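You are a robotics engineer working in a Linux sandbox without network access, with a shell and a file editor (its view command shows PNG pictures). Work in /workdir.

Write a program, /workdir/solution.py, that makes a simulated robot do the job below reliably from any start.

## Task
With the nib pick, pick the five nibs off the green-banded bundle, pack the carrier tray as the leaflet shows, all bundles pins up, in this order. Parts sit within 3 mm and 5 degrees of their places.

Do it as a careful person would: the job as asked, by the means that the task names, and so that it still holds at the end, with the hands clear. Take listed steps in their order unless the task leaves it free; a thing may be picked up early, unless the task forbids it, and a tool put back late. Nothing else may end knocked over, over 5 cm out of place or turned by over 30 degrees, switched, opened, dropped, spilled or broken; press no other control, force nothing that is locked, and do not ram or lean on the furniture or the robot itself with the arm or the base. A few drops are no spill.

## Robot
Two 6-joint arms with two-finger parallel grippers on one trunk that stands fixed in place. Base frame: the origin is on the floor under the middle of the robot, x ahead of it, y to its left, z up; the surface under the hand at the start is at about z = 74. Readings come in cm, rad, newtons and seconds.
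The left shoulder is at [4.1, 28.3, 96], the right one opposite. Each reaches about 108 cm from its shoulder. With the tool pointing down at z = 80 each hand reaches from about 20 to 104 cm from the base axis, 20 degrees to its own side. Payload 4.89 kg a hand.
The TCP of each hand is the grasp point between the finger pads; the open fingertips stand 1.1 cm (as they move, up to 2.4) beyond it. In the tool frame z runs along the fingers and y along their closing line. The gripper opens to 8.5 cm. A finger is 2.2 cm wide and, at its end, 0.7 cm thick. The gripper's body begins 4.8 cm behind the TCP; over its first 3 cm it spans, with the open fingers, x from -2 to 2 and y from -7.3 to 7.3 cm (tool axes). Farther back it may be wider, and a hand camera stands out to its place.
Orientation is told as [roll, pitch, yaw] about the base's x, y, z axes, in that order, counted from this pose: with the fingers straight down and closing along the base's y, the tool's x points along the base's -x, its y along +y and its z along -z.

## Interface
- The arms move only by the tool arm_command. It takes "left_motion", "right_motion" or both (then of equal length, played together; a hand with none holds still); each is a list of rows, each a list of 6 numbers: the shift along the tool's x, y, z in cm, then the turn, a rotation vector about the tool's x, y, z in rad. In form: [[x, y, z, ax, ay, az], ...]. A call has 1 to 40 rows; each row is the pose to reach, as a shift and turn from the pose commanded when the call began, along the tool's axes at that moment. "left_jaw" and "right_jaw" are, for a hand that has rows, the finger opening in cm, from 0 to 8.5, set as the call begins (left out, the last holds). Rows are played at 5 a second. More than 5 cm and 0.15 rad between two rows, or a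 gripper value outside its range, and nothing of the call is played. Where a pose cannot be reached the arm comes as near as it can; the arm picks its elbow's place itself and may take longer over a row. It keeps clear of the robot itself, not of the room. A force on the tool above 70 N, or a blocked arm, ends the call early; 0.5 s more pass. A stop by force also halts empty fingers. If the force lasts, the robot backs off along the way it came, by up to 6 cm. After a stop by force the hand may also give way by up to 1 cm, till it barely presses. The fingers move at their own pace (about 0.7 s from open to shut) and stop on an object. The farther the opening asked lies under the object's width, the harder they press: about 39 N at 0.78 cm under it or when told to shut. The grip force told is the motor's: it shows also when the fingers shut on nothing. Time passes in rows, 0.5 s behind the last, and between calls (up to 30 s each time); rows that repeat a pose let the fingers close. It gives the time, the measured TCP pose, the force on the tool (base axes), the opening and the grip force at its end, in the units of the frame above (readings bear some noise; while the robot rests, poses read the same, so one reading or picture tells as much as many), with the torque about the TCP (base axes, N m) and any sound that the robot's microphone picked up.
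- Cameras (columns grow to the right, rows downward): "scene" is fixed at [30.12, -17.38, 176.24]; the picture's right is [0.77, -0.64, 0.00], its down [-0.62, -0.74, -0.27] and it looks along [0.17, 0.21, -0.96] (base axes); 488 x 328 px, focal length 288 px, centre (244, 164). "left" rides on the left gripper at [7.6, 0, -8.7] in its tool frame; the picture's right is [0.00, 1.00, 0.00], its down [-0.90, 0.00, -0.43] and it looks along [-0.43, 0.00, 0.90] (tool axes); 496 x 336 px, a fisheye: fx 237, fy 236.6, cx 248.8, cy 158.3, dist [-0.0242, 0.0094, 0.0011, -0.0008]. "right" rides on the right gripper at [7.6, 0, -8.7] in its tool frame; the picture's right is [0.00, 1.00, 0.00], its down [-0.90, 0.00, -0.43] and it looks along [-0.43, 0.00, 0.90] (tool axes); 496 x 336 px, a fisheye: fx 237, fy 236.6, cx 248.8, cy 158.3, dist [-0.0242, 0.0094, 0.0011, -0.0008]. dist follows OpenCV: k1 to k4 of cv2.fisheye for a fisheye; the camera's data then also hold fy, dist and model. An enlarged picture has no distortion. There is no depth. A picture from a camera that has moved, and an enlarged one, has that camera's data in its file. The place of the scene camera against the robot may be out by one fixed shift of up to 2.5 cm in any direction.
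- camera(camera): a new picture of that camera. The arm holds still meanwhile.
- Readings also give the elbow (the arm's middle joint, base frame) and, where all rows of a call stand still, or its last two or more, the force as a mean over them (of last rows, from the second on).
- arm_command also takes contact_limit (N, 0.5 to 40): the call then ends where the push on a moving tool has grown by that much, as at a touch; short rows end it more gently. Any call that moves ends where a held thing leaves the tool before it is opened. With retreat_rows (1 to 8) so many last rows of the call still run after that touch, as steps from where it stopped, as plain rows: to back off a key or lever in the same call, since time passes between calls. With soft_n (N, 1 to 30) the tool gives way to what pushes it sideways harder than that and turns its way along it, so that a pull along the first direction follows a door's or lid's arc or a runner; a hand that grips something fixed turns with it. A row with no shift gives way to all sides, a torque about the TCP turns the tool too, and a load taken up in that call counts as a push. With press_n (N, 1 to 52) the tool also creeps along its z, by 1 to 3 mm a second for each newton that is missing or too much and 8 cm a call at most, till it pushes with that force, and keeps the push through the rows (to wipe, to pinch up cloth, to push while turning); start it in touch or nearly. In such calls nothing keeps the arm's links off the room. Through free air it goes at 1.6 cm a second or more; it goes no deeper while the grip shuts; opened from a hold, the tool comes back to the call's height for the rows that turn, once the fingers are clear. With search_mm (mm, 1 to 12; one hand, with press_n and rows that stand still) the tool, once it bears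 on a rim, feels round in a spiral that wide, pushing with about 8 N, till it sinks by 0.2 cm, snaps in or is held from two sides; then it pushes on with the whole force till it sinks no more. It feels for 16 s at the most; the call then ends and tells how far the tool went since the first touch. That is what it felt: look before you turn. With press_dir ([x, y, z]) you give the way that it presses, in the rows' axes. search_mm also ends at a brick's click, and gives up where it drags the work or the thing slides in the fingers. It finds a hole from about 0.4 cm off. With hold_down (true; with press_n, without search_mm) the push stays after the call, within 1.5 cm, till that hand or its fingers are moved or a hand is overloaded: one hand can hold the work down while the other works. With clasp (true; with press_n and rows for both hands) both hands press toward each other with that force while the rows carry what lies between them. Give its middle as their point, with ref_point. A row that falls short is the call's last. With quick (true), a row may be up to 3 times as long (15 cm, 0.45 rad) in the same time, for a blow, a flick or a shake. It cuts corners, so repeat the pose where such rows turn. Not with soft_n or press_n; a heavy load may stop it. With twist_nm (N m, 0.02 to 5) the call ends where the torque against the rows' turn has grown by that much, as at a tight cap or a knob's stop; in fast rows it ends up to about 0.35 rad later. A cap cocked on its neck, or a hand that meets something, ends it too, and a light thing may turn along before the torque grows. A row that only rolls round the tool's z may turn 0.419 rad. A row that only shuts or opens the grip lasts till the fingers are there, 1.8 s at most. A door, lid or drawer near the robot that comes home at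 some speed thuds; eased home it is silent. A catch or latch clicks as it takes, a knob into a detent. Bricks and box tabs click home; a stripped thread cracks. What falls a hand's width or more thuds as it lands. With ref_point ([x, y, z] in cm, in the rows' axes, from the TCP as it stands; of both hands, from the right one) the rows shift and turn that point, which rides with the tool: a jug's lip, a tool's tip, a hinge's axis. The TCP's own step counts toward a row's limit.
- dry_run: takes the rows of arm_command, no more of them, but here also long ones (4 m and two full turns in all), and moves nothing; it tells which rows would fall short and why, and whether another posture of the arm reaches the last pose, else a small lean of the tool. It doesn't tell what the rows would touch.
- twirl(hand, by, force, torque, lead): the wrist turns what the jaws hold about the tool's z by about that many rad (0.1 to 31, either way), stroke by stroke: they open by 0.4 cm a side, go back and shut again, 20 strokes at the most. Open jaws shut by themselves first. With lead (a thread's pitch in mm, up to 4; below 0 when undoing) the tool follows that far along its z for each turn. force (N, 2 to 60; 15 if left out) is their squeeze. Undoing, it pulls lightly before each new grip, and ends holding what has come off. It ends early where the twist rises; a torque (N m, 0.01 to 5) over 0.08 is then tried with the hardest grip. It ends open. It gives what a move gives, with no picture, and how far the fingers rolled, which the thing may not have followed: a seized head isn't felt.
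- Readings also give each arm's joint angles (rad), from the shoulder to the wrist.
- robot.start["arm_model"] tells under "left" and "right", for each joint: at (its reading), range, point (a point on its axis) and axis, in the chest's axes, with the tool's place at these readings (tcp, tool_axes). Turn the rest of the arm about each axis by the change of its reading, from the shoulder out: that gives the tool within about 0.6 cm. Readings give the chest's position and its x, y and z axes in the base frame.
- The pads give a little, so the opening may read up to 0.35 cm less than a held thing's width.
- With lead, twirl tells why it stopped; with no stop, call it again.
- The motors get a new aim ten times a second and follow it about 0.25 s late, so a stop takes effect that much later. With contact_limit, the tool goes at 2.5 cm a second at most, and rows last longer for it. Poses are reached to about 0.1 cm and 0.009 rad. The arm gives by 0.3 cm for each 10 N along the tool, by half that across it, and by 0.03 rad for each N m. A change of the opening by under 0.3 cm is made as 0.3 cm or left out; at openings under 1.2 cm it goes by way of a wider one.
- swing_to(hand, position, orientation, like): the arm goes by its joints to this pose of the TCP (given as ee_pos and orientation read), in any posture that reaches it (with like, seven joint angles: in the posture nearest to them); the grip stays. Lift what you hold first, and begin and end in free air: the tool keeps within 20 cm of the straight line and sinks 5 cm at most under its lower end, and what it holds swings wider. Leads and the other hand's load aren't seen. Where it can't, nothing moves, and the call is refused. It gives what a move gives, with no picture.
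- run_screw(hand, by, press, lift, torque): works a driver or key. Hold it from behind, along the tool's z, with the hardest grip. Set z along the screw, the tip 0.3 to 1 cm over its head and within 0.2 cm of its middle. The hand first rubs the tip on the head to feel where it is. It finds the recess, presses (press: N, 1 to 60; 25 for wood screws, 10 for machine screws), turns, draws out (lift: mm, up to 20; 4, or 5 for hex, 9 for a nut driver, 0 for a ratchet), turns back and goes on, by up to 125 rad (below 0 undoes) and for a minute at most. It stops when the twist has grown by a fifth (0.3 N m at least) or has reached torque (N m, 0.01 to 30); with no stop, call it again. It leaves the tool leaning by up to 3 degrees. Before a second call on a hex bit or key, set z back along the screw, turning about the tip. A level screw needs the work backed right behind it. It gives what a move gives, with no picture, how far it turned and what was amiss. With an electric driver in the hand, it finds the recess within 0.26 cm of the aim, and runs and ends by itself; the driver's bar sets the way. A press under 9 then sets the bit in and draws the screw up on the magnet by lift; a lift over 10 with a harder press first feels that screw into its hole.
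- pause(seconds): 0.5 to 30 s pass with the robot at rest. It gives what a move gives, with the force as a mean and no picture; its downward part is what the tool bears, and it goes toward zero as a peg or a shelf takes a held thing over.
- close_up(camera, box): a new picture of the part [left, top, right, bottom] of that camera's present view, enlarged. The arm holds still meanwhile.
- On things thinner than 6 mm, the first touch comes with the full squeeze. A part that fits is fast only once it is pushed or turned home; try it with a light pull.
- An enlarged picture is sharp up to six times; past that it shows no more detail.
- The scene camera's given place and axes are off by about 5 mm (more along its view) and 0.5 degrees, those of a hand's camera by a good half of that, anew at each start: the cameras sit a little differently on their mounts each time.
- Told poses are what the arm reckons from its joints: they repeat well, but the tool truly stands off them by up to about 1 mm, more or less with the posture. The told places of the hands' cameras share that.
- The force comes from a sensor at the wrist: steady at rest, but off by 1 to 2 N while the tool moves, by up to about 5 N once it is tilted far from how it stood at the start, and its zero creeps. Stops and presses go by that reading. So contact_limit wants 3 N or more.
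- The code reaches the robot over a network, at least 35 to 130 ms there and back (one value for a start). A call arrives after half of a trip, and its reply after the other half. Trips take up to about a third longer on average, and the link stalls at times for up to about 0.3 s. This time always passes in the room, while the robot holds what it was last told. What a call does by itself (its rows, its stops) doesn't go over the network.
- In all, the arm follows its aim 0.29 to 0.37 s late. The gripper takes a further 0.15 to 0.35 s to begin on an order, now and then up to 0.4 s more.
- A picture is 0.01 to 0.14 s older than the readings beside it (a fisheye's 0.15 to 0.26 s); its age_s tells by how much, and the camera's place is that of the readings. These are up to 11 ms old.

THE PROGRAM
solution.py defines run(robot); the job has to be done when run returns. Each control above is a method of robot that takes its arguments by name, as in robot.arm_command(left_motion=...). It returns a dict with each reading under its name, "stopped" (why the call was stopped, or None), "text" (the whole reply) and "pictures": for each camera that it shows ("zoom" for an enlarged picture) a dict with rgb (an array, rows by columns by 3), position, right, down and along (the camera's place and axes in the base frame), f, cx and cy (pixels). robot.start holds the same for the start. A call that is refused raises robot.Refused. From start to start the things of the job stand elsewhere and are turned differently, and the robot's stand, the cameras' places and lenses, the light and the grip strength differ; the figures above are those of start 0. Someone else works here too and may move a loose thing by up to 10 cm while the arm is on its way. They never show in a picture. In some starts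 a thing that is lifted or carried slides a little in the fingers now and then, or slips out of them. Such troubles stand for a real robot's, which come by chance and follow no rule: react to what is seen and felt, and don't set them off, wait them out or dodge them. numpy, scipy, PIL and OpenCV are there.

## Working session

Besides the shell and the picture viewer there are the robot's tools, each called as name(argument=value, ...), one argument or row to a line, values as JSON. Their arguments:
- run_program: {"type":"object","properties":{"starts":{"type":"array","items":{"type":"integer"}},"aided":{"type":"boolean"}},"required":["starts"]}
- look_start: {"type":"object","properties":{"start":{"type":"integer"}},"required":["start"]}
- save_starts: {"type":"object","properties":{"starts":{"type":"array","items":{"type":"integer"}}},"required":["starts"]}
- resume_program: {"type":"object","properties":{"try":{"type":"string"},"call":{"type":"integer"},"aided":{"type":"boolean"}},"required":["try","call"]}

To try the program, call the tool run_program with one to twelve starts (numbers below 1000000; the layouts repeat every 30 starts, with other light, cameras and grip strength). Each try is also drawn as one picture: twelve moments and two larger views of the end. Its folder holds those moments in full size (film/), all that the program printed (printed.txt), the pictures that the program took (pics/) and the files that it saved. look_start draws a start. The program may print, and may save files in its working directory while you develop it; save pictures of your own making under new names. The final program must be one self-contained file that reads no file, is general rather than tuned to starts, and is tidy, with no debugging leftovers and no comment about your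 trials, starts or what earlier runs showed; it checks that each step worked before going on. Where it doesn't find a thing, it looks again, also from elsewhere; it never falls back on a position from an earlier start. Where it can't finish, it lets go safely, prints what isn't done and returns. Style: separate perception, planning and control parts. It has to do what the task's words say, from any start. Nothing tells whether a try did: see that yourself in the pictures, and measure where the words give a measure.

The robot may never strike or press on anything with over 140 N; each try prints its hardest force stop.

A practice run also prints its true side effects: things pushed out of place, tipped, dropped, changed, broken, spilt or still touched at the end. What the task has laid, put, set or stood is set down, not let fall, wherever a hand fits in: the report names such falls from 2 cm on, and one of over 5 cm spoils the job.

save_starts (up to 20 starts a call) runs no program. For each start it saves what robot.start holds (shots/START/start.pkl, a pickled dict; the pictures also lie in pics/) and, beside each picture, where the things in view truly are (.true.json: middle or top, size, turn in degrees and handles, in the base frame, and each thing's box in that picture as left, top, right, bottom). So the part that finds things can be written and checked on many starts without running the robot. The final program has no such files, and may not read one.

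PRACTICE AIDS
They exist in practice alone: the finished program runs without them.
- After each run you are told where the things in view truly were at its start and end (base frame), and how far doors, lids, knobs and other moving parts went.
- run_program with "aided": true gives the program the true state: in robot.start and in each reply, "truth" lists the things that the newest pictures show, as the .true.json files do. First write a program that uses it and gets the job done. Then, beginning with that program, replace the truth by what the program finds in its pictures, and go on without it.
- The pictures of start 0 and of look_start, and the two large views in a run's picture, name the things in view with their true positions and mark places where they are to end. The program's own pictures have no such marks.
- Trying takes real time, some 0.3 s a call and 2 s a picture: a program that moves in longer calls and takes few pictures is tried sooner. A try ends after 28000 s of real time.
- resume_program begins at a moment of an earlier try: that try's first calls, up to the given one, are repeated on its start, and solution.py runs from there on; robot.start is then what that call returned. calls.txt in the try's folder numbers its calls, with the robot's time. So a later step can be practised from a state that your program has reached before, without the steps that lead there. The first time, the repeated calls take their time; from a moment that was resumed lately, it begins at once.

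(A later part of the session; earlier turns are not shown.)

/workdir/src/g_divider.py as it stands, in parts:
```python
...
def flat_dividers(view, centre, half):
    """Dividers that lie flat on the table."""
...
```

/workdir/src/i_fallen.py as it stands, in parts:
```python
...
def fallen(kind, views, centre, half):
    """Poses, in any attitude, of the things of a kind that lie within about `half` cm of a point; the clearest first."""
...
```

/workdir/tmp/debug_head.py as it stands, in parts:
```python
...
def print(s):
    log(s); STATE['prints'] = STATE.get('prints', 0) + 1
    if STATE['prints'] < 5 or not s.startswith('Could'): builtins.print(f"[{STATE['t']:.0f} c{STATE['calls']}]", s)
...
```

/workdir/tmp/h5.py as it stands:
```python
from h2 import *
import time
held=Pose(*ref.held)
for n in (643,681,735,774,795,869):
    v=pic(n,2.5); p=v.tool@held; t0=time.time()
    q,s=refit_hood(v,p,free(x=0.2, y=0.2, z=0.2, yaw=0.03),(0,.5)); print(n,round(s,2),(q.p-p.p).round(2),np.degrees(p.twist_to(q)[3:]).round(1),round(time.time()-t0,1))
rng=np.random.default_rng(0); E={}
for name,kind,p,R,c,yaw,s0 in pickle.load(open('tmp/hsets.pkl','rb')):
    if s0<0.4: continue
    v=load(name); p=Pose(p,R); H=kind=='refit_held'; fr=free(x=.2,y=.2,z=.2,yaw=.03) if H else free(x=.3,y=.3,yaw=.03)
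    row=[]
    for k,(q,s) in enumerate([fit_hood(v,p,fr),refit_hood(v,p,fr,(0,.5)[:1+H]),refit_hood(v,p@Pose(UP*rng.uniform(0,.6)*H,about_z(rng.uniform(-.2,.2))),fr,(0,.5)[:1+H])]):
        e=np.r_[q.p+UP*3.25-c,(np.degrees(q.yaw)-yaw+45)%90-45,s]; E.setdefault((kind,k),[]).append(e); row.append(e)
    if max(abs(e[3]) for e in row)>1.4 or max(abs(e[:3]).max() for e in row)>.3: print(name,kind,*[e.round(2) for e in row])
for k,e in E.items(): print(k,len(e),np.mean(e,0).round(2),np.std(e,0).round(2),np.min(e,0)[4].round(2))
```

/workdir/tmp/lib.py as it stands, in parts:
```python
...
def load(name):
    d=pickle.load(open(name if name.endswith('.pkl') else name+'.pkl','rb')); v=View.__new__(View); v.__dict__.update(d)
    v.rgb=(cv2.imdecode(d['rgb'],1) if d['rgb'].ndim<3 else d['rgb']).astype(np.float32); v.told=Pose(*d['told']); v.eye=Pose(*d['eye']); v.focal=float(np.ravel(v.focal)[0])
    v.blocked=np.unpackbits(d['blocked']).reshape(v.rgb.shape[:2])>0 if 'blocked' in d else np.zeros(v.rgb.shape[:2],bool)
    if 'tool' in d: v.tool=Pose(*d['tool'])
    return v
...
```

```bash
cd /workdir; cat src/g_divider.py src/i_fallen.py; cat tmp/vv.py; python3 tmp/vv.py 040_start127 30 31 32 33 38 39 40 41
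```

```text
# ------------------------------------------------------ perception: dividers

# A divider's frame is in its middle, with x along it and z toward the mouths of its slots.

def crest_scores(top, level, yaw):
    """Per cell, how much it looks like the middle of a divider's upper edge: thin, even, pale, and of that length."""
    strip = Strip(top, yaw)
    level = strip.take(level)
    one, other = (level - strip.aside(level, side * 0.4) for side in (-1, 1))
    proud = np.clip(np.maximum(one, other), 0, 0.3)
    thin = np.minimum(np.minimum(np.abs(one), np.abs(other)), 0.1) * (proud > 0.04)
    sections = [strip.mean(level, x - 0.5, x + 0.5) for x in (-6.6, -5.2, -3.8, -1.2, 0, 1.2, 3.8, 5.2, 6.6)]
    ends = [sections[0] - strip.mean(level, -8.5, -7.9), sections[-1] - strip.mean(level, 7.9, 8.5),
            strip.mean(proud, -7.1, -6.1), strip.mean(proud, 6.1, 7.1)]
    uneven = np.mean(np.abs(np.diff(sections, axis=0)), axis=0)
    return strip.give(strip.mean(thin, -7.2, 7.2) + np.minimum(np.min(ends, axis=0), 0.25) / 2 - uneven)


def crest_of(divider):
    """The frame in the middle of a standing divider's upper edge, z up."""
    return divider @ Pose(R=np.eye(3) if upright(divider) else HALF_TURN) @ Pose(UP * DIVIDER_HEIGHT / 2)


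def crest_sides(view, crest, reach):
    along = np.arange(-7.1, 7.2, 0.2)
    points = np.array([[x, side * DIVIDER_THICK / 2, 0] for side in (-1, 1) for x in along if abs(abs(x) - SLOT) > 0.5])
    normals = picture_normals(view, crest, points, np.sign(points) * [0, 1, 0])
    return Edges(view, crest, points, normals, greyness(view.rgb), reach, 3, share=1.0, either=True)


def crest_ends(view, crest, reach):
    """The edges at both ends: the top of the chamfer, or its foot where that shows."""
    eye, points = crest.local(view.eye.p), []
    for side in (-1, 1):
        foot = abs(eye[1]) < 1.0 and DIVIDER_HALF - side * eye[0] < 0.35 * eye[2]
        points += [[side * (DIVIDER_HALF - 0.2 * (not foot)), y, -0.4 * foot] for y in np.linspace(-0.04, 0.04, 8)]
    points = np.array(points)
    normals = picture_normals(view, crest, points, np.sign(points) * [1, 0, 0])
    return Edges(view, crest, points, normals, greyness(view.rgb), reach, 6, share=0.45)


def fit_crest(view, crest, freedoms):
    """Fits a divider's upper edge, given by a frame in the middle of that edge."""
    scale = view.scale(crest.p)
    measure = lambda p, reach: [crest_sides(view, p, max(2.0, 0.13 * scale)), crest_ends(view, p, reach)]
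    return fit_pose(crest, measure, freedoms, [max(2.0, r * scale) for r in (0.8, 0.5, 0.3, 0.2)], max(1.0, scale / 20))


def hanging_sides(view, crest, reach):
    """Both long sides of the outline of a divider seen edgewise, less the blur that widens a bright strip."""
    eye, half, sides = crest.local(view.eye.p), DIVIDER_THICK / 2, []
    for side in (-1, 1):
        points = np.array([[x, side * half, -DIVIDER_HEIGHT * (side * eye[1] > half)]
                           for x in np.arange(-7.1, 7.2, 0.2) if abs(abs(x) - SLOT) > 0.5])
        sides.append(Edges(view, crest, points, picture_normals(view, crest, points, [0, side, 0]), greyness(view.rgb), reach, 6))
    blur = np.mean([np.median(edges.misses(crest)) if len(edges.points) else 0 for edges in sides])
    for edges in sides:
        edges.pixels += blur * edges.normals
    return sides


def hanging_end(view, crest, reach):
    """The end of that outline that is nearer to the camera."""
    eye = crest.local(view.eye.p)
    x, z = max(DIVIDER_CORNERS, key=lambda corner: (corner[0] - abs(eye[0])) / (eye[2] - corner[1]))
    points = np.array([[x * np.sign(eye[0]), y, z] for y in np.linspace(-0.04, 0.04, 8)])
    normals = picture_normals(view, crest, points, [np.sign(eye[0]), 0, 0])
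    return Edges(view, crest, points, normals, greyness(view.rgb), reach, 6, share=1.0)


def fit_hanging_divider(view, divider):
    crest, scale = crest_of(divider), view.scale(divider.p)
    measure = lambda p, reach: hanging_sides(view, p, 0.2 * scale) + [hanging_end(view, p, reach)]
    fitted, share = fit_pose(crest, measure, free(x=0.3, y=0.05, yaw=0.004), np.array([1.3, 0.6, 0.3, 0.2]) * scale, scale / 20)
    return fitted @ crest.inverse() @ divider, share * (len(hanging_end(view, fitted, 0.1 * scale).points) > 3)


def notch_depth(view, crest):
    """How clearly the upper edge is broken where the slots would open."""
    depths = []
    for slot in (-SLOT, SLOT):
        along = np.arange(-0.9, 0.91, 0.06)
        pixels = view.project(crest(np.outer(slot + along, [1, 0, 0])))
        if view.shows(pixels).all():
            level = np.log(view.sample(pixels, greyness(view.rgb)) + 10)
            outer = np.abs(along) > 0.58
            depths.append(np.abs(level - np.polyval(np.polyfit(along[outer], level[outer], 1), along))[~outer].max())
    return depths


Crest = collections.namedtuple("Crest", "view pose weight notch")


def crests(view, centre, half, height):
    """What looks, in one view, like the upper edges of dividers that stand at about a height over the table."""
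    top = TopMap([view], TABLE + height + DIVIDER_HEIGHT, centre, half + 9.0, 0.1)
    level = np.log(greyness(top.rgb) + 10)
    yaws = np.radians(np.arange(0, 180, 1.5))
    for crest, score in top.best_places([crest_scores(top, level, yaw) for yaw in yaws], yaws, 0.125, 0.6, 14):
        crest, share = fit_crest(view, crest, free(x=0.3, y=0.3, yaw=0.03))
        depths = notch_depth(view, crest)
        colours = view.sample(view.project(crest(np.outer(np.arange(-7, 7.1, 0.5), [1, 0, 0]))))
        if share > 0.5 and depths and np.median(blueness(colours)) < 0.15:
            yield Crest(view, crest, score * share, np.mean(depths))


def sight_line(crest, heights):
    """Where a crest would be at other heights."""
    return np.array([crest.view.at_height(crest.view.project(crest.pose.p), z) for z in heights])


def agreement(crest, sightings):
    """How well the views' crests back one of them, at the height that suits them best, and the divider that they show."""
    heights, standing = crest.pose.p[2] + np.arange(-1.3, 1.31, 0.1), TABLE + RACK_FLOOR / 2 + DIVIDER_HEIGHT
    misses = lambda other: (sight_line(other, heights) - sight_line(crest, heights)) @ crest.pose.R / [0.9, 0.25, 1]
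    alike = lambda other: abs(wrap(other.pose.yaw - crest.pose.yaw, np.pi)) < 0.04 and np.linalg.norm(other.pose.p - crest.pose.p) < 3.5
    backing = lambda other: other.weight * np.exp(-np.sum(misses(other) ** 2, axis=1))
    backers = [max(filter(alike, seen), key=lambda other: backing(other).max()) for seen in sightings if any(map(alike, seen))]
    votes = np.array([backing(other) for other in backers]).T
    height, weights = max(zip(heights, votes), key=lambda pair: pair[1].sum())
    height = standing if -1.15 < height - standing < 0.85 else height
    middle = np.average([sight_line(other, [height])[0] for other in backers], axis=0, weights=weights) - UP * DIVIDER_HEIGHT / 2
    slots_up = np.average([other.notch for other in backers], weights=weights) > 0.12
    return weights.sum() * (height >= standing), Pose(middle, crest.pose.R @ (np.eye(3) if slots_up else HALF_TURN))


def standing_dividers(views, centre, half, heights):
    """Dividers on edge, at about one of some heights over the table, on which two or more views agree; the clearest first."""
    sightings, dividers = [[crest for height in heights for crest in crests(view, centre, half, height)] for view in views], []
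    for votes, pose in sorted((agreement(crest, sightings) for seen in sightings for crest in seen), key=lambda found: -found[0]):
        twin = any(np.all(np.abs(other.local(pose.p)[:2]) < (12, 1.6)) and abs(wrap(other.yaw - pose.yaw, np.pi)) < 0.5 for other in dividers)
        if votes > 0.32 and not twin:
            log("divider votes", round(votes, 2), pose.p)
            dividers.append(pose)
    return dividers


def fit_face(view, pose, doubt):
    """Fits the outline of a flat divider's upper face."""
    face = pose @ Pose(R=turn([np.sign(pose.R[2, 1]) * -np.pi / 2, 0, 0])) @ Pose(UP * DIVIDER_THICK / 2)
    measure = lambda p, reach: [Edges(view, p, *outline(view, p, [box(DIVIDER_HALF, DIVIDER_HEIGHT / 2, 0, 0)]),
                                      greyness(view.rgb), reach, 8, share=0.9)]
    fitted, share = fit_pose(face, measure, free(x=0.3, y=0.3, yaw=0.03), [max(5.0, doubt * view.scale(pose.p)), 3], 1.5)
    return fitted @ face.inverse() @ pose, share


def flat_dividers(view, centre, half):
    """Dividers that lie flat on the table."""
    top = TopMap([view], TABLE + DIVIDER_THICK, centre, half + 9.0, 0.1)
    level = np.log(greyness(top.rgb) + 10)
    yaws, scores = np.radians(np.arange(0, 360, 2.0)), []
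    for yaw in yaws:
        strip = Strip(top, yaw)
        turned = strip.take(level)
        patch = lambda x, length, y, width: strip.aside(strip.mean(turned, x - length / 2, x + length / 2, width), y)
        face = np.min([patch(x, 3.0, y, 1.2) for x in (-5.2, 0, 5.2) for y in (-1, 1)], axis=0)
        dark = [patch(x, 0.2, 1.0, 1.2) for x in (-SLOT, SLOT)] + [patch(x, 0.4, 0, 3.0) for x in (-8.0, 8.0)]
        bridges = np.minimum(*(patch(x, 0.2, -0.9, 1.2) for x in (-SLOT, SLOT)))
        sides = sum(patch(0, 12, y * 1.7, 0.2) - patch(0, 12, y * 2.1, 0.2) for y in (-1, 1))
        scores.append(strip.give(np.minimum(np.minimum(face, bridges) - np.max(dark, axis=0), sides / 2)))
    dividers = []
    for pose, _ in top.best_places(scores, yaws, 0.15, 3.0, 4):
        pose, share = fit_face(view, pose @ Pose(-UP * DIVIDER_THICK / 2, turn([-np.pi / 2, 0, 0])), 0.3)
        if share > 0.6:
            dividers.append(pose)
    return dividers


# -------------------------------------------------- perception: fallen things
# A fallen thing may lean on others, so its pose is searched in all freedoms, in views from several sides.
# The search starts at marks that show from all sides, and is scored by probes: pairs of points of which
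# the first should be brighter in some channel by about `full`, or, where that is negative, about as bright.
# A thing that is round about its x or z axis has its probes given with the other of the two toward the camera.

Probe = collections.namedtuple("Probe", "channel first second full")
Search = collections.namedtuple("Search", "marked marks attitudes probes round_axis edges")


def log_grey(rgb):
    return np.log(greyness(rgb) + 10)


def tint(rgb):
    return np.clip(warmth(rgb), -5, 35)


def blurred(image, sigma):
    return cv2.GaussianBlur(np.float32(image), (0, 0), sigma)


def attitudes(order, *angles):
    """All rotations that combine the given Euler angles in degrees."""
    return Rotation.from_euler(order, list(itertools.product(*angles)), degrees=True).as_matrix()


def facing(rotations, axis, toward):
    """Rotations spun about their own x or z axis till the other of the two is nearest to a direction."""
    own = rotations[..., axis]
    side = np.cross(own, toward) * (axis - 1)
    side /= np.linalg.norm(side, axis=-1, keepdims=True)
    return np.stack([own, side, np.cross(side, own) * (axis - 1)][::1 - axis], axis=-1)


def probe(channel, points, step, full):
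    """Compares the points with those one step on."""
    return Probe(channel, np.array(points, float), np.add(points, step), full)


def lattice(xs, ys, zs):
    return np.array(list(itertools.product(xs, ys, zs)), float)


def bundle_search(green):
    waist = np.array([heading(a) * 2.08 + UP * BAND for a in np.linspace(-1.2, 1.2, 9)])
    probes = [probe(vividness, waist, UP * side * 0.6, 15) for side in (-1, 1)]
    probes += [probe(log_grey, lattice([0], [side * 1.7], (0.5, 1.3, 2.1, 3.8, 4.6, 5.3)), [0, side * 0.7, 0], 0.3) for side in (-1, 1)]
    return Search(lambda rgb, scale: 3 * blurred(band_pixels(rgb, green), 0.15 * scale), [[2.08, 0, BAND]],
                  attitudes("ZYZ", range(0, 360, 12), range(6, 90, 12), range(90, 271, 30)), probes, 2,
                  lambda view, pose, reach: [body_edges(view, pose, reach, 0.4), band_edges(view, pose, reach, 1.1)])


def hood_search():
    blue = lambda rgb: np.clip(blueness(rgb), 0, 0.5)
    edge = lattice([HOOD_HALF - 0.25], np.linspace(-7.6, 7.6, 10), [HOOD_ROOF])
    probes = [probe(blue_excess, ring(0.7, 5.4, 8), ring(1.5, 0, 8), 60)]
    probes += [probe(log_grey, edge @ about_z(angle).T, heading(angle) * 0.5, 0.04) for angle in np.arange(4) * np.pi / 2]
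    return Search(lambda rgb, scale: 5 * (blurred(blue(rgb), 0.6 * scale) - blurred(blue(rgb), 2.0 * scale)), [UP * 5.4],
                  attitudes("ZYX", range(0, 90, 4), range(-36, 37, 6), range(-36, 37, 6)), probes, None,
                  lambda view, pose, reach: [hood_edges(view, pose, reach), knob_edges(view, pose, reach)])


def pick_search():
    shaft, along = lattice(np.linspace(-4.3, 3.7, 9), [0], [0]), heading(0)
    probes = [probe(tint, shaft, [0, side * 1.0, 0], 12) for side in (-1, 1)]
    probes += [probe(log_grey, [along * -4.3], along * -1.5, 0.7), probe(log_grey, [along * 5.0], along * -10.8, 1.0),
               probe(tint, [along * 3.6], along * 1.1, 12), probe(tint, shaft[:-1], along, -12)]
    return Search(lambda rgb, scale: (blurred(tint(rgb), 0.25 * scale) - blurred(tint(rgb), scale)) / 6, shaft[::2],
                  attitudes("ZYX", range(0, 360, 5), range(-40, 41, 8), [0]), probes, 0, pick_edges)


def divider_search():
    def slots(rgb, scale):
        """Narrow dark lines, above all those in an even surface."""
        disc = lambda width: cv2.getStructuringElement(cv2.MORPH_ELLIPSE, (int(width * scale) | 1,) * 2)
        closed = cv2.morphologyEx(log_grey(rgb), cv2.MORPH_CLOSE, disc(0.9))
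        even = np.exp(-cv2.morphologyEx(closed, cv2.MORPH_GRADIENT, disc(1.4)) / 0.1)
        return 16 * blurred(np.minimum(closed - log_grey(rgb), 0.5) * (0.3 + even), 0.25 * scale)

    beside = lattice([x + side for x in (-SLOT, SLOT) for side in (-0.6, 0.6)], [0], (0.4, 1.0, 1.5))
    along, ends = (-6.8, -5.3, -3.8, -1.2, 0, 1.2, 3.8, 5.3, 6.8), lattice((-7.3, 7.3), [0], (-1.2, 0, 1.2))
    probes = [probe(log_grey, beside, (np.sign(beside) * SLOT - beside) * [1, 0, 0], 0.2), probe(log_grey, ends, np.sign(ends) * [0.6, 0, 0], 0.2),
              probe(log_grey, lattice(np.arange(-6.8, 6, 1.7), [0], [-1.0]), [1.7, 0, 0], -0.15),
              probe(log_grey, lattice(along, [0], [-1.3]), UP * 2.6, -0.15)]
    probes += [probe(log_grey, lattice(along, [0], [side * 1.6]), UP * side * 0.6, 0.2) for side in (-1, 1)]
    return Search(slots, [[SLOT, 0, 1.0]], attitudes("ZYX", range(0, 360, 4), range(-30, 31, 6), range(0, 360, 20)), probes, None,
                  lambda view, pose, reach: [Edges(view, pose, *outline(view, pose, [PLATE]), greyness(view.rgb), reach, 6, share=0.9)])


SEARCHES = {"bundle": lambda: bundle_search(False), "green bundle": lambda: bundle_search(True),
            "hood": hood_search, "pick": pick_search, "divider": divider_search}


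def sightings(views, marked, centre, half, count=40):
    """The points over the bench at which at least three views show a mark, the clearest first."""
    grid = np.moveaxis(np.mgrid[-half:half:0.25, -half:half:0.25, 0.1:14:0.25], 0, -1) + [*centre[:2], TABLE]
    shown = []
    for view in views:
        pixels = view.project(grid)
        shown.append(view.sample(pixels, marked(view.rgb, view.scale(centre))) * view.shows(pixels))
    shown = np.sort(shown, axis=0)
    score = np.tanh(shown).mean(axis=0) * (shown[-3] > 0.3)
    peaks = (score == ndimage.maximum_filter(score, 9)) & (score > 0)
    return grid[peaks][np.argsort(-score[peaks])[:count]]


class Scorer:
    """Tells how well poses of a thing explain some views, which are blurred by about `blur` cm."""

    def __init__(self, views, search, centre, blur):
        self.views, self.search = views, search
        self.images = [{probe.channel: blurred(probe.channel(view.rgb), blur * view.scale(centre)) for probe in search.probes} for view in views]

    def __call__(self, origins, rotations, depth=None):
        probes = self.search.probes[:depth]
        sums, seen = np.zeros((2, len(probes), len(origins)))
        for view, images in zip(self.views, self.images):
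            axis = self.search.round_axis
            axes = (rotations if axis is None else facing(rotations, axis, view.eye.p - origins)).transpose(0, 2, 1)
            for index, (channel, first, second, full) in enumerate(probes):
                first, second = (view.project(points @ axes + origins[:, None]) for points in (first, second))
                step, shown = np.tanh((view.sample(first, images[channel]) - view.sample(second, images[channel])) / full), view.shows(first)
                sums[index] += np.mean(shown * (step if full > 0 else 1 - 2 * np.abs(step)), axis=1)
                seen[index] += shown.mean(axis=1)
        shares = sums / np.maximum(seen, 0.7 * len(self.views))
        return 0.7 * shares.mean(axis=0) + 0.3 * shares.min(axis=0)

    def climb(self, origins, rotations, step, random, tries=24):
        """Moves each pose to the best of some random ones about `step` cm from it; gives the poses and their scores."""
        points = np.vstack([probe.first for probe in self.search.probes])
        middle, count = points.mean(axis=0), len(origins)
        reach = np.sqrt(np.sum(points.var(axis=0)) - points.var(axis=0) + 0.5)
        twists = random.normal(size=(count, tries, 6)) * (random.random((count, tries, 6)) < 0.6) * step
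        twists[:, 0] = 0
        turned = rotations[:, None] @ turn((twists[..., 3:] / reach).reshape(-1, 3)).reshape(count, tries, 3, 3)
        shifted = (origins + rotations @ middle)[:, None] + twists[..., :3] - turned @ middle
        scores = self(shifted.reshape(-1, 3), turned.reshape(-1, 3, 3)).reshape(count, tries)
        best = np.arange(count), scores.argmax(axis=1)
        return shifted[best], turned[best], scores[best]


def best_near(point, coarse, fine):
    """The best pose that has one of its marks at about a point, with its score."""
    search, random = coarse.search, np.random.default_rng(0)
    rotations = np.repeat(search.attitudes, len(search.marks), axis=0)
    origins = point - (search.attitudes @ np.transpose(search.marks)).transpose(0, 2, 1).reshape(-1, 3)
    likely = np.argsort(-coarse(origins, rotations, 1))[:1500]
    origins, rotations = origins[likely], rotations[likely]
    scores = coarse(origins, rotations)
    for count, step in ((96, 0.5), (64, 0.4), (32, 0.3), (16, 0.3), (8, 0.2), (6, 0.2), (4, 0.12), (1, 0.1)):
        kept = np.argsort(-scores)[:count]
        origins, rotations, scores = (coarse if step > 0.25 else fine).climb(origins[kept], rotations[kept], step, random, 24 + 200 // count)
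    return Pose(origins[0], rotations[0]), scores[0]


def fallen(kind, views, centre, half):
    """Poses, in any attitude, of the things of a kind that lie within about `half` cm of a point; the clearest first."""
    search, found = SEARCHES[kind](), []
    coarse, fine = (Scorer(views, search, centre, blur) for blur in (0.25, 0.08))
    measure = lambda pose, reach: [edges for view in views for edges in search.edges(view, pose, reach)]
    for point in sightings(views, search.marked, centre, half):
        pose, score = best_near(point, coarse, fine)
        if score < 0.5:
            continue
        pose, share = fit_pose(pose, measure, free(0.3, 0.3, 0.3, 0.08, 0.08, 0.08), np.array([0.6, 0.4, 0.25, 0.2]) * views[0].scale(pose.p), 1.3)
        if kind in BUNDLES:
            pose = max((pose, flipped(pose)), key=lambda end: sum(cap_likeness(view, end) or 0 for view in views))
        if search.round_axis is not None:
            pose.R = facing(pose.R, search.round_axis, UP)
        log("fallen", kind, pose.p, np.degrees(np.arccos(pose.R[2, 2])).round(), round(score, 2), round(share, 2))
        found.append((score + share, pose))
    return [pose for merit, pose in sorted(found, key=lambda hit: -hit[0]) if merit > 1.3]
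# vv.py RUN n n n ... : montage of views
from lib import *
d='runs/'+sys.argv[1]; ims=[]
for a in sys.argv[2:]:
    if '_' in a: d='runs/'+a; continue
    v=load(f'{d}/v{int(a):03d}'); im=cv2.resize(bgr(v.rgb),(440,440),interpolation=cv2.INTER_AREA); cv2.putText(im,d[-2:]+':'+a,(4,16),0,.55,(0,255,255),2); ims.append(im)
while len(ims)%3: ims.append(np.zeros_like(ims[0]))
cv2.imwrite('tmp/o.png',np.vstack([np.hstack(ims[i:i+3]) for i in range(0,len(ims),3)]))
```

View /workdir/tmp/o.png

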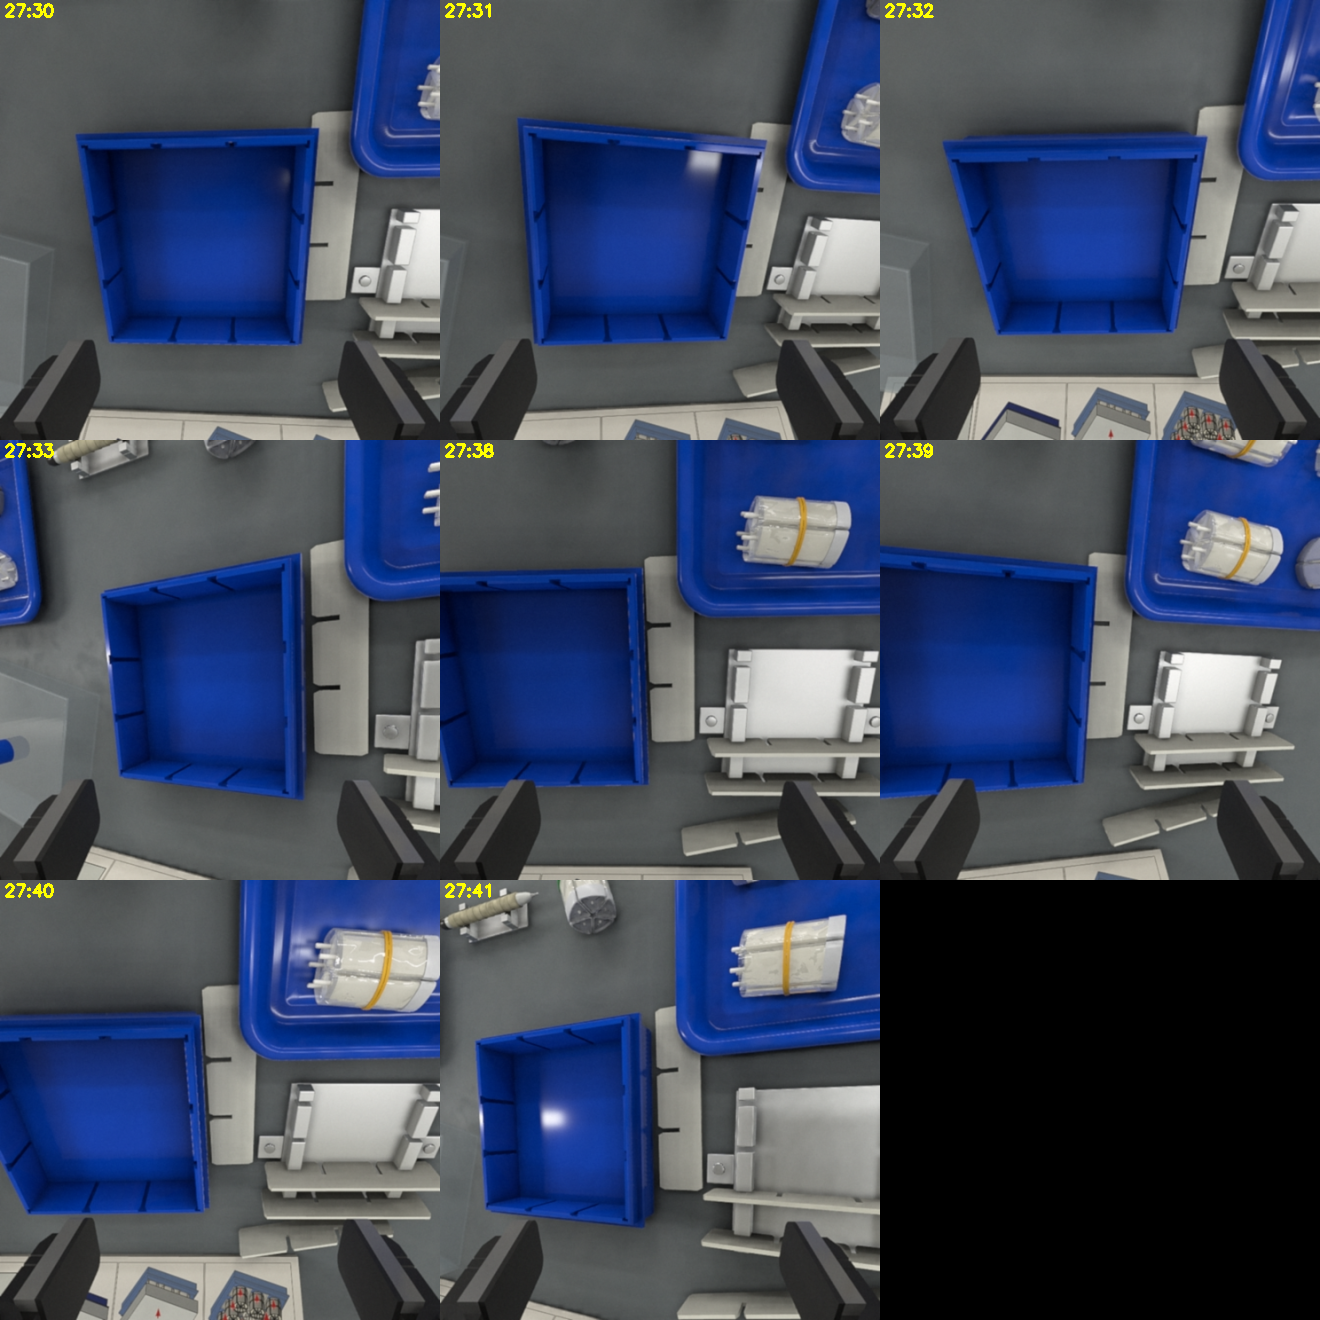

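```bash
cd /workdir && cat src/j_room.py; cat > tmp/f1.py <<'EOF'
from lib import *
import time
for run,a,pt in [('040_start127',30,[76.4,3,76]),('040_start127',38,[76.4,10,76]),('040_start140',54,[66,6,76]),('040_start128',54,[81,16,76])]:
    vs=[load(f'runs/{run}/v{k:03d}') for k in range(a,a+4)]
    T=[(t['centre'],t['yaw'],t.get('tilt')) for t in vs[0].truth if t['name']=='slotted divider']; print(run,a,T)
    t0=time.time(); print('  fallen',[p.p for p in fallen('divider',vs,np.array(pt),12)],time.time()-t0)
    for v in vs: print('  flat',[p.p for p in flat_dividers(v,np.array(pt),12)])
EOF
python3 tmp/f1.py; python3 tmp/vv.py 040_start140 54 55 57 040_start128 54 55 57
```

```text
# ------------------------------------------------ planning: the bench's things

class Block:
    """A box whose edges along z are rounded; with `wall`, only its sides of that thickness."""

    def __init__(self, pose, half, radius=0.0, wall=None):
        self.pose, self.half, self.radius, self.wall = pose, np.array(half, float), radius, wall

    def distances(self, points):
        beyond = np.abs(self.pose.local(points)) - self.half
        flat, high = beyond[..., :2] + self.radius, beyond[..., 2]
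        side = np.linalg.norm(np.maximum(flat, 0), axis=-1) + np.minimum(flat.max(axis=-1), 0) - self.radius
        if self.wall:
            side = np.maximum(side, -side - self.wall)
        return np.hypot(np.maximum(side, 0), np.maximum(high, 0)) + np.minimum(np.maximum(side, high), 0)

    def solid(self):
        x, y, z = self.half
        if not self.radius:
            return self.pose(box(x, y, -z, z))
        return self.pose(np.vstack([rounded(x, y, self.radius, level) for level in (-z, z)]))


def slab(half_x, half_y, low, high, x=0.0, y=0.0, radius=0.0, wall=None):
    return Block(Pose([x, y, (low + high) / 2]), (half_x, half_y, (high - low) / 2), radius, wall)


SHAPES = {
    "bundle": [slab(2.1, 2.1, 0, RIM, radius=2.1), slab(1.3, 1.3, RIM, PINS, radius=1.3)],
    "divider": [slab(DIVIDER_HALF, DIVIDER_THICK / 2, -DIVIDER_HEIGHT / 2, DIVIDER_HEIGHT / 2)],
    "pick": [slab(NEEDLE, 0.6, -PICK_RADIUS, PICK_RADIUS)],
    "rest": [slab(3.9, 1.4, 0, 0.4, x=-0.55)] + [slab(0.4, 1.35, 0, 1.9, x=x) for x in (-3.3, 2.2)],
    "hood": [slab(HOOD_HALF, HOOD_HALF, 0, HOOD_ROOF), slab(1.3, 1.3, HOOD_ROOF, KNOB_TOP, radius=1.3)],
    "tray": [slab(7.95, 7.95, 0, TRAY_RIM, wall=0.6), slab(8.4, 8.4, 0, TRAY_LEDGE, wall=0.6), slab(7.5, 7.5, 0, TRAY_FLOOR)],
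    "rack": [slab(6.0, 5.8, 0, RACK_FLOOR), slab(1.2, 8.1, 0, 0.7)] + [slab(6.0, 0.9, 0, 1.6, y=y) for y in (-4.9, 4.9)],
    "bin": [slab(*BIN_HALF, 0, high, radius=2.9, wall=wall) for high, wall in ((BIN_RIM, 0.9), (1.5, 1.4), (0.8, 1.9))],
}
SHAPES["green bundle"] = SHAPES["bundle"]
MARGIN = 0.05
FLOORS = {"bin": (BIN_HALF, BIN_FLOOR), "tray": (8.0, TRAY_FLOOR), "rack": ((6.0, 5.8), RACK_FLOOR)}


class Thing:
    """Something on the bench or in a hand, as it was last seen."""

    def __init__(self, kind, pose, askew=False):
        self.kind, self.pose, self.shape = kind, pose, SHAPES[kind]
        self.seat = None  # its pose in the tray, once it is packed
        self.home = None  # where the hand that holds it took it from, if it can go back there
        self.margin = MARGIN  # the room that the fingers need round it
        self.askew = askew  # whether it leans on something or lies on top of it
        self.balked = False  # whether it met something when it was last to be set down
        self.lost = False

    def missing(self, reason):
        """Notes that the thing has to be found again, and gives the trouble to raise."""
        self.lost, self.seat = True, None
        return Trouble(reason)

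    @property
    def middle(self):
        return self.pose([0, 0, BAND]) if self.kind in BUNDLES else self.pose.p

    def is_like(self, other, distance, angle):
        """Whether two things lie about alike, end for end or not."""
        axis = {"pick": 0, "divider": 1}.get(self.kind, 2)
        return np.linalg.norm(self.middle - other.middle) < distance and abs(self.pose.R[:, axis] @ other.pose.R[:, axis]) > np.cos(angle)

    def blocks(self):
        return [Block(self.pose @ part.pose, part.half, part.radius, part.wall) for part in self.shape]

    def solids(self):
        return [block.solid() for block in self.blocks()]

    def cloud(self):
        """Points all over the thing, in its own frame."""
        return np.vstack([filled(block.solid(), 1.0) for block in self.shape])


def filled(solid, spacing):
    """Points about `spacing` apart on the lines between the corners of a convex solid."""
    corners = solid[np.unique(np.round(solid / spacing * 2), axis=0, return_index=True)[1]] if len(solid) > 16 else solid
    lines = [np.linspace(a, b, 2 + int(np.linalg.norm(a - b) / spacing)) for a, b in itertools.combinations(corners, 2)]
    points = np.vstack([corners] + lines)
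    return np.vstack([corners, points[np.unique(np.round(points / spacing), axis=0, return_index=True)[1]]])


@functools.lru_cache(maxsize=None)
def gripper_cloud(gap):
    """Points all over the gripper, its camera and the wrist, in the tool frame."""
    profile = lambda corners, half: np.array([[x, y, z] for x, z in corners for y in (-half, half)])
    rear = [profile([(9, -8.3), (10, -10.5), (7.7, -11.6), (6.5, -9.3), (3, -10), (3, -12)], 1.3),
            box(1.3, 1.3, -12, -8.3, x=-4.3), np.vstack([ring(3.9, -9.5, 8), ring(5.0, -24, 8)])]
    solids = gripper_solids(gap)
    return np.vstack([filled(solid, 0.45) for solid in solids[:2]] + [filled(solid, 1.2) for solid in solids[2:] + rear])


class Bench:
    """What is known of the table and the things on it."""

    BACKDROP_LEAN = np.radians(25)

    def __init__(self):
        self.things = []
        self.backdrop = (np.zeros(1), np.full(1, 500.0))
        self.front = 0.0
        self.avoided = []  # places at which something unseen was in the way

    def all(self, *kinds):
        return [thing for thing in self.things if thing.kind in kinds]

    def one(self, kind):
        return next(iter(self.all(kind)), None)

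    def loose(self, *kinds):
        return [thing for thing in self.all(*kinds) if not thing.seat]

    def packed(self):
        return [thing for thing in self.things if thing.seat]

    def add(self, kind, pose):
        self.things.append(Thing(kind, pose))
        return self.things[-1]

    def update(self, thing, pose):
        """Notes a thing's new pose; the tray takes along what is packed in it."""
        if thing.kind == "tray":
            quarters = round(wrap(thing.pose.yaw - pose.yaw) / (np.pi / 2))
            pose = pose @ Pose(R=about_z(quarters * np.pi / 2))
            for packed in self.packed():
                packed.pose = pose @ thing.pose.inverse() @ packed.pose
        thing.pose = pose

    def floor(self, point):
        """The height of what a thing at this place rests on."""
        for thing in self.all(*FLOORS):
            half, floor = FLOORS[thing.kind]
            if np.all(np.abs(thing.pose.local([point[0], point[1], TABLE])[:2]) < half):
                return TABLE + floor
        return TABLE

    def in_container(self, points):
        """Which points lie over a bin or the tray."""
        return np.any([np.all(np.abs(thing.pose.local(points)[..., :2]) < (BIN_HALF if thing.kind == "bin" else 8.4), axis=-1)
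                       for thing in self.all("bin", "tray") if not thing.lost], axis=0)

    def middle_line(self):
        return np.mean([thing.pose.p[1] for thing in self.all("bin")])

    def is_new(self, seen):
        """Whether a thing that was seen lies on the bench and is neither one whose place is known nor a wall of the hood."""
        known = [thing for thing in self.all(*(BUNDLES if seen.kind in BUNDLES else [seen.kind])) if not thing.lost]
        twins = [thing for thing in known if thing.is_like(seen, 2.0, 0.45 if seen.kind == "divider" else np.pi)]
        twins += [hood for hood in self.loose("hood") if not hood.lost and hood.blocks()[0].distances(seen.middle) < 0.15]
        return not twins and self.before_backdrop(seen.middle) > 0 and seen.middle[0] > self.front - 3

    def register(self, seen, count):
        """Takes note of a thing that was seen: as a lost one, or as one more of `count` in all."""
        lost = [thing for thing in self.all(seen.kind) if thing.lost]
        if lost and self.is_new(seen):
            thing = min(lost, key=lambda thing: apart(thing.middle, seen.middle))
            self.update(thing, seen.pose)
            thing.lost, thing.askew = False, seen.askew
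            thing.seat = None if seen.askew else seat_under(self.one("tray").pose, thing)
        elif len(self.all(seen.kind)) < count and self.is_new(seen):
            self.things.append(seen)

    def add_fixtures(self):
        """The pick's rest and the dividers' rack, which lie under what they carry."""
        pick, poses = self.one("pick").pose, [thing.pose for thing in self.all("divider") if not lying(thing.pose)]
        self.add("rest", pick.shifted(-UP * PICK_REST))
        in_row = lambda a, b: (abs(a.local(b.p)[0]) < 2.0 and abs(wrap(a.local(b.p)[1], RACK_PITCH)) < 0.35
                               and abs(wrap(a.yaw - b.yaw, np.pi)) < 0.035)
        if poses:
            row = max(([b for b in poses if in_row(a, b)] for a in poses), key=lambda row: (len(row), max(b.p[0] for b in row)))
            last = max(row, key=lambda pose: pose.p[0])
            yaw = wrap(last.yaw + np.pi / 2, np.pi)
            middle = last([np.median([last.local(pose.p)[0] for pose in row]), 0, 0]) - heading(yaw) * 1.5 * RACK_PITCH
            self.add("rack", Pose([*middle[:2], TABLE], about_z(yaw)))

    def top(self):
        """The height that nothing on the bench rises above."""
        high = [thing for thing in self.things if thing.askew or thing.kind == "hood" and thing.seat]
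        return max([TABLE + TRAY_FLOOR + PINS] + [np.vstack(thing.solids())[:, 2].max() for thing in high])

    def before_backdrop(self, points):
        foot = np.interp(points[..., 1], *self.backdrop)
        return (foot - points[..., 0]) * np.cos(self.BACKDROP_LEAN) + (points[..., 2] - TABLE) * np.sin(self.BACKDROP_LEAN)

    def distances(self, points, without=()):
        """How far each point is from the things and the backdrop, up to 3 cm."""
        nearest = np.minimum(self.before_backdrop(points), 3.0)
        low = points[..., 2] < self.top() + 3
        if low.any():
            some = points[low]
            centre, span = (some.max(axis=0) + some.min(axis=0)) / 2, np.linalg.norm(np.ptp(some, axis=0)) / 2
            for block in [block for thing in self.things if thing not in without and not thing.lost for block in thing.blocks()]:
                if np.linalg.norm(block.pose.p - centre) < span + np.linalg.norm(block.half) + 3:
                    nearest[low] = np.minimum(nearest[low], block.distances(some))
        return nearest

    def clearance(self, tool, gap, without=()):
        """How far the gripper stays from the things and the table."""
        points = tool(gripper_cloud(round(gap, 1)))
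        return min(self.distances(points, without).min(), points[:, 2].min() - TABLE)
040_start127 30 [([76.4, 8.2, 74.1], -178.0, 90), ([91.7, 16.8, 75.9], -77.0, 0), ([83.7, 19.1, 76.3], -90.0, 179), ([87.1, 19.0, 76.3], -90.0, 180)]
  fallen [] 16.80677056312561
  flat []
  flat []
  flat []
  flat []
040_start127 38 [([76.4, 8.2, 74.1], -178.0, 90), ([91.7, 16.8, 75.9], -77.0, 0), ([83.7, 19.1, 76.3], -90.0, 179), ([87.1, 19.0, 76.3], -90.0, 180)]
  fallen [] 16.915052890777588
  flat []
  flat []
  flat []
  flat []
040_start140 54 [([72.6, -11.7, 76.3], 52.0, 0), ([66.1, 5.8, 74.1], -111.0, 90), ([78.7, 14.0, 76.3], -90.0, 180), ([82.1, 14.0, 76.3], -90.0, 180)]
  fallen [] 17.126466751098633
  flat []
  flat []
  flat []
  flat []
040_start128 54 [([78.9, -3.7, 76.3], -172.0, 0), ([81.2, 16.4, 75.4], -146.0, 116), ([88.7, 19.0, 76.3], -90.0, 180), ([92.1, 19.0, 76.3], -90.0, 180)]
  fallen [] 16.754056930541992
  flat []
  flat []
  flat []
  flat []
```

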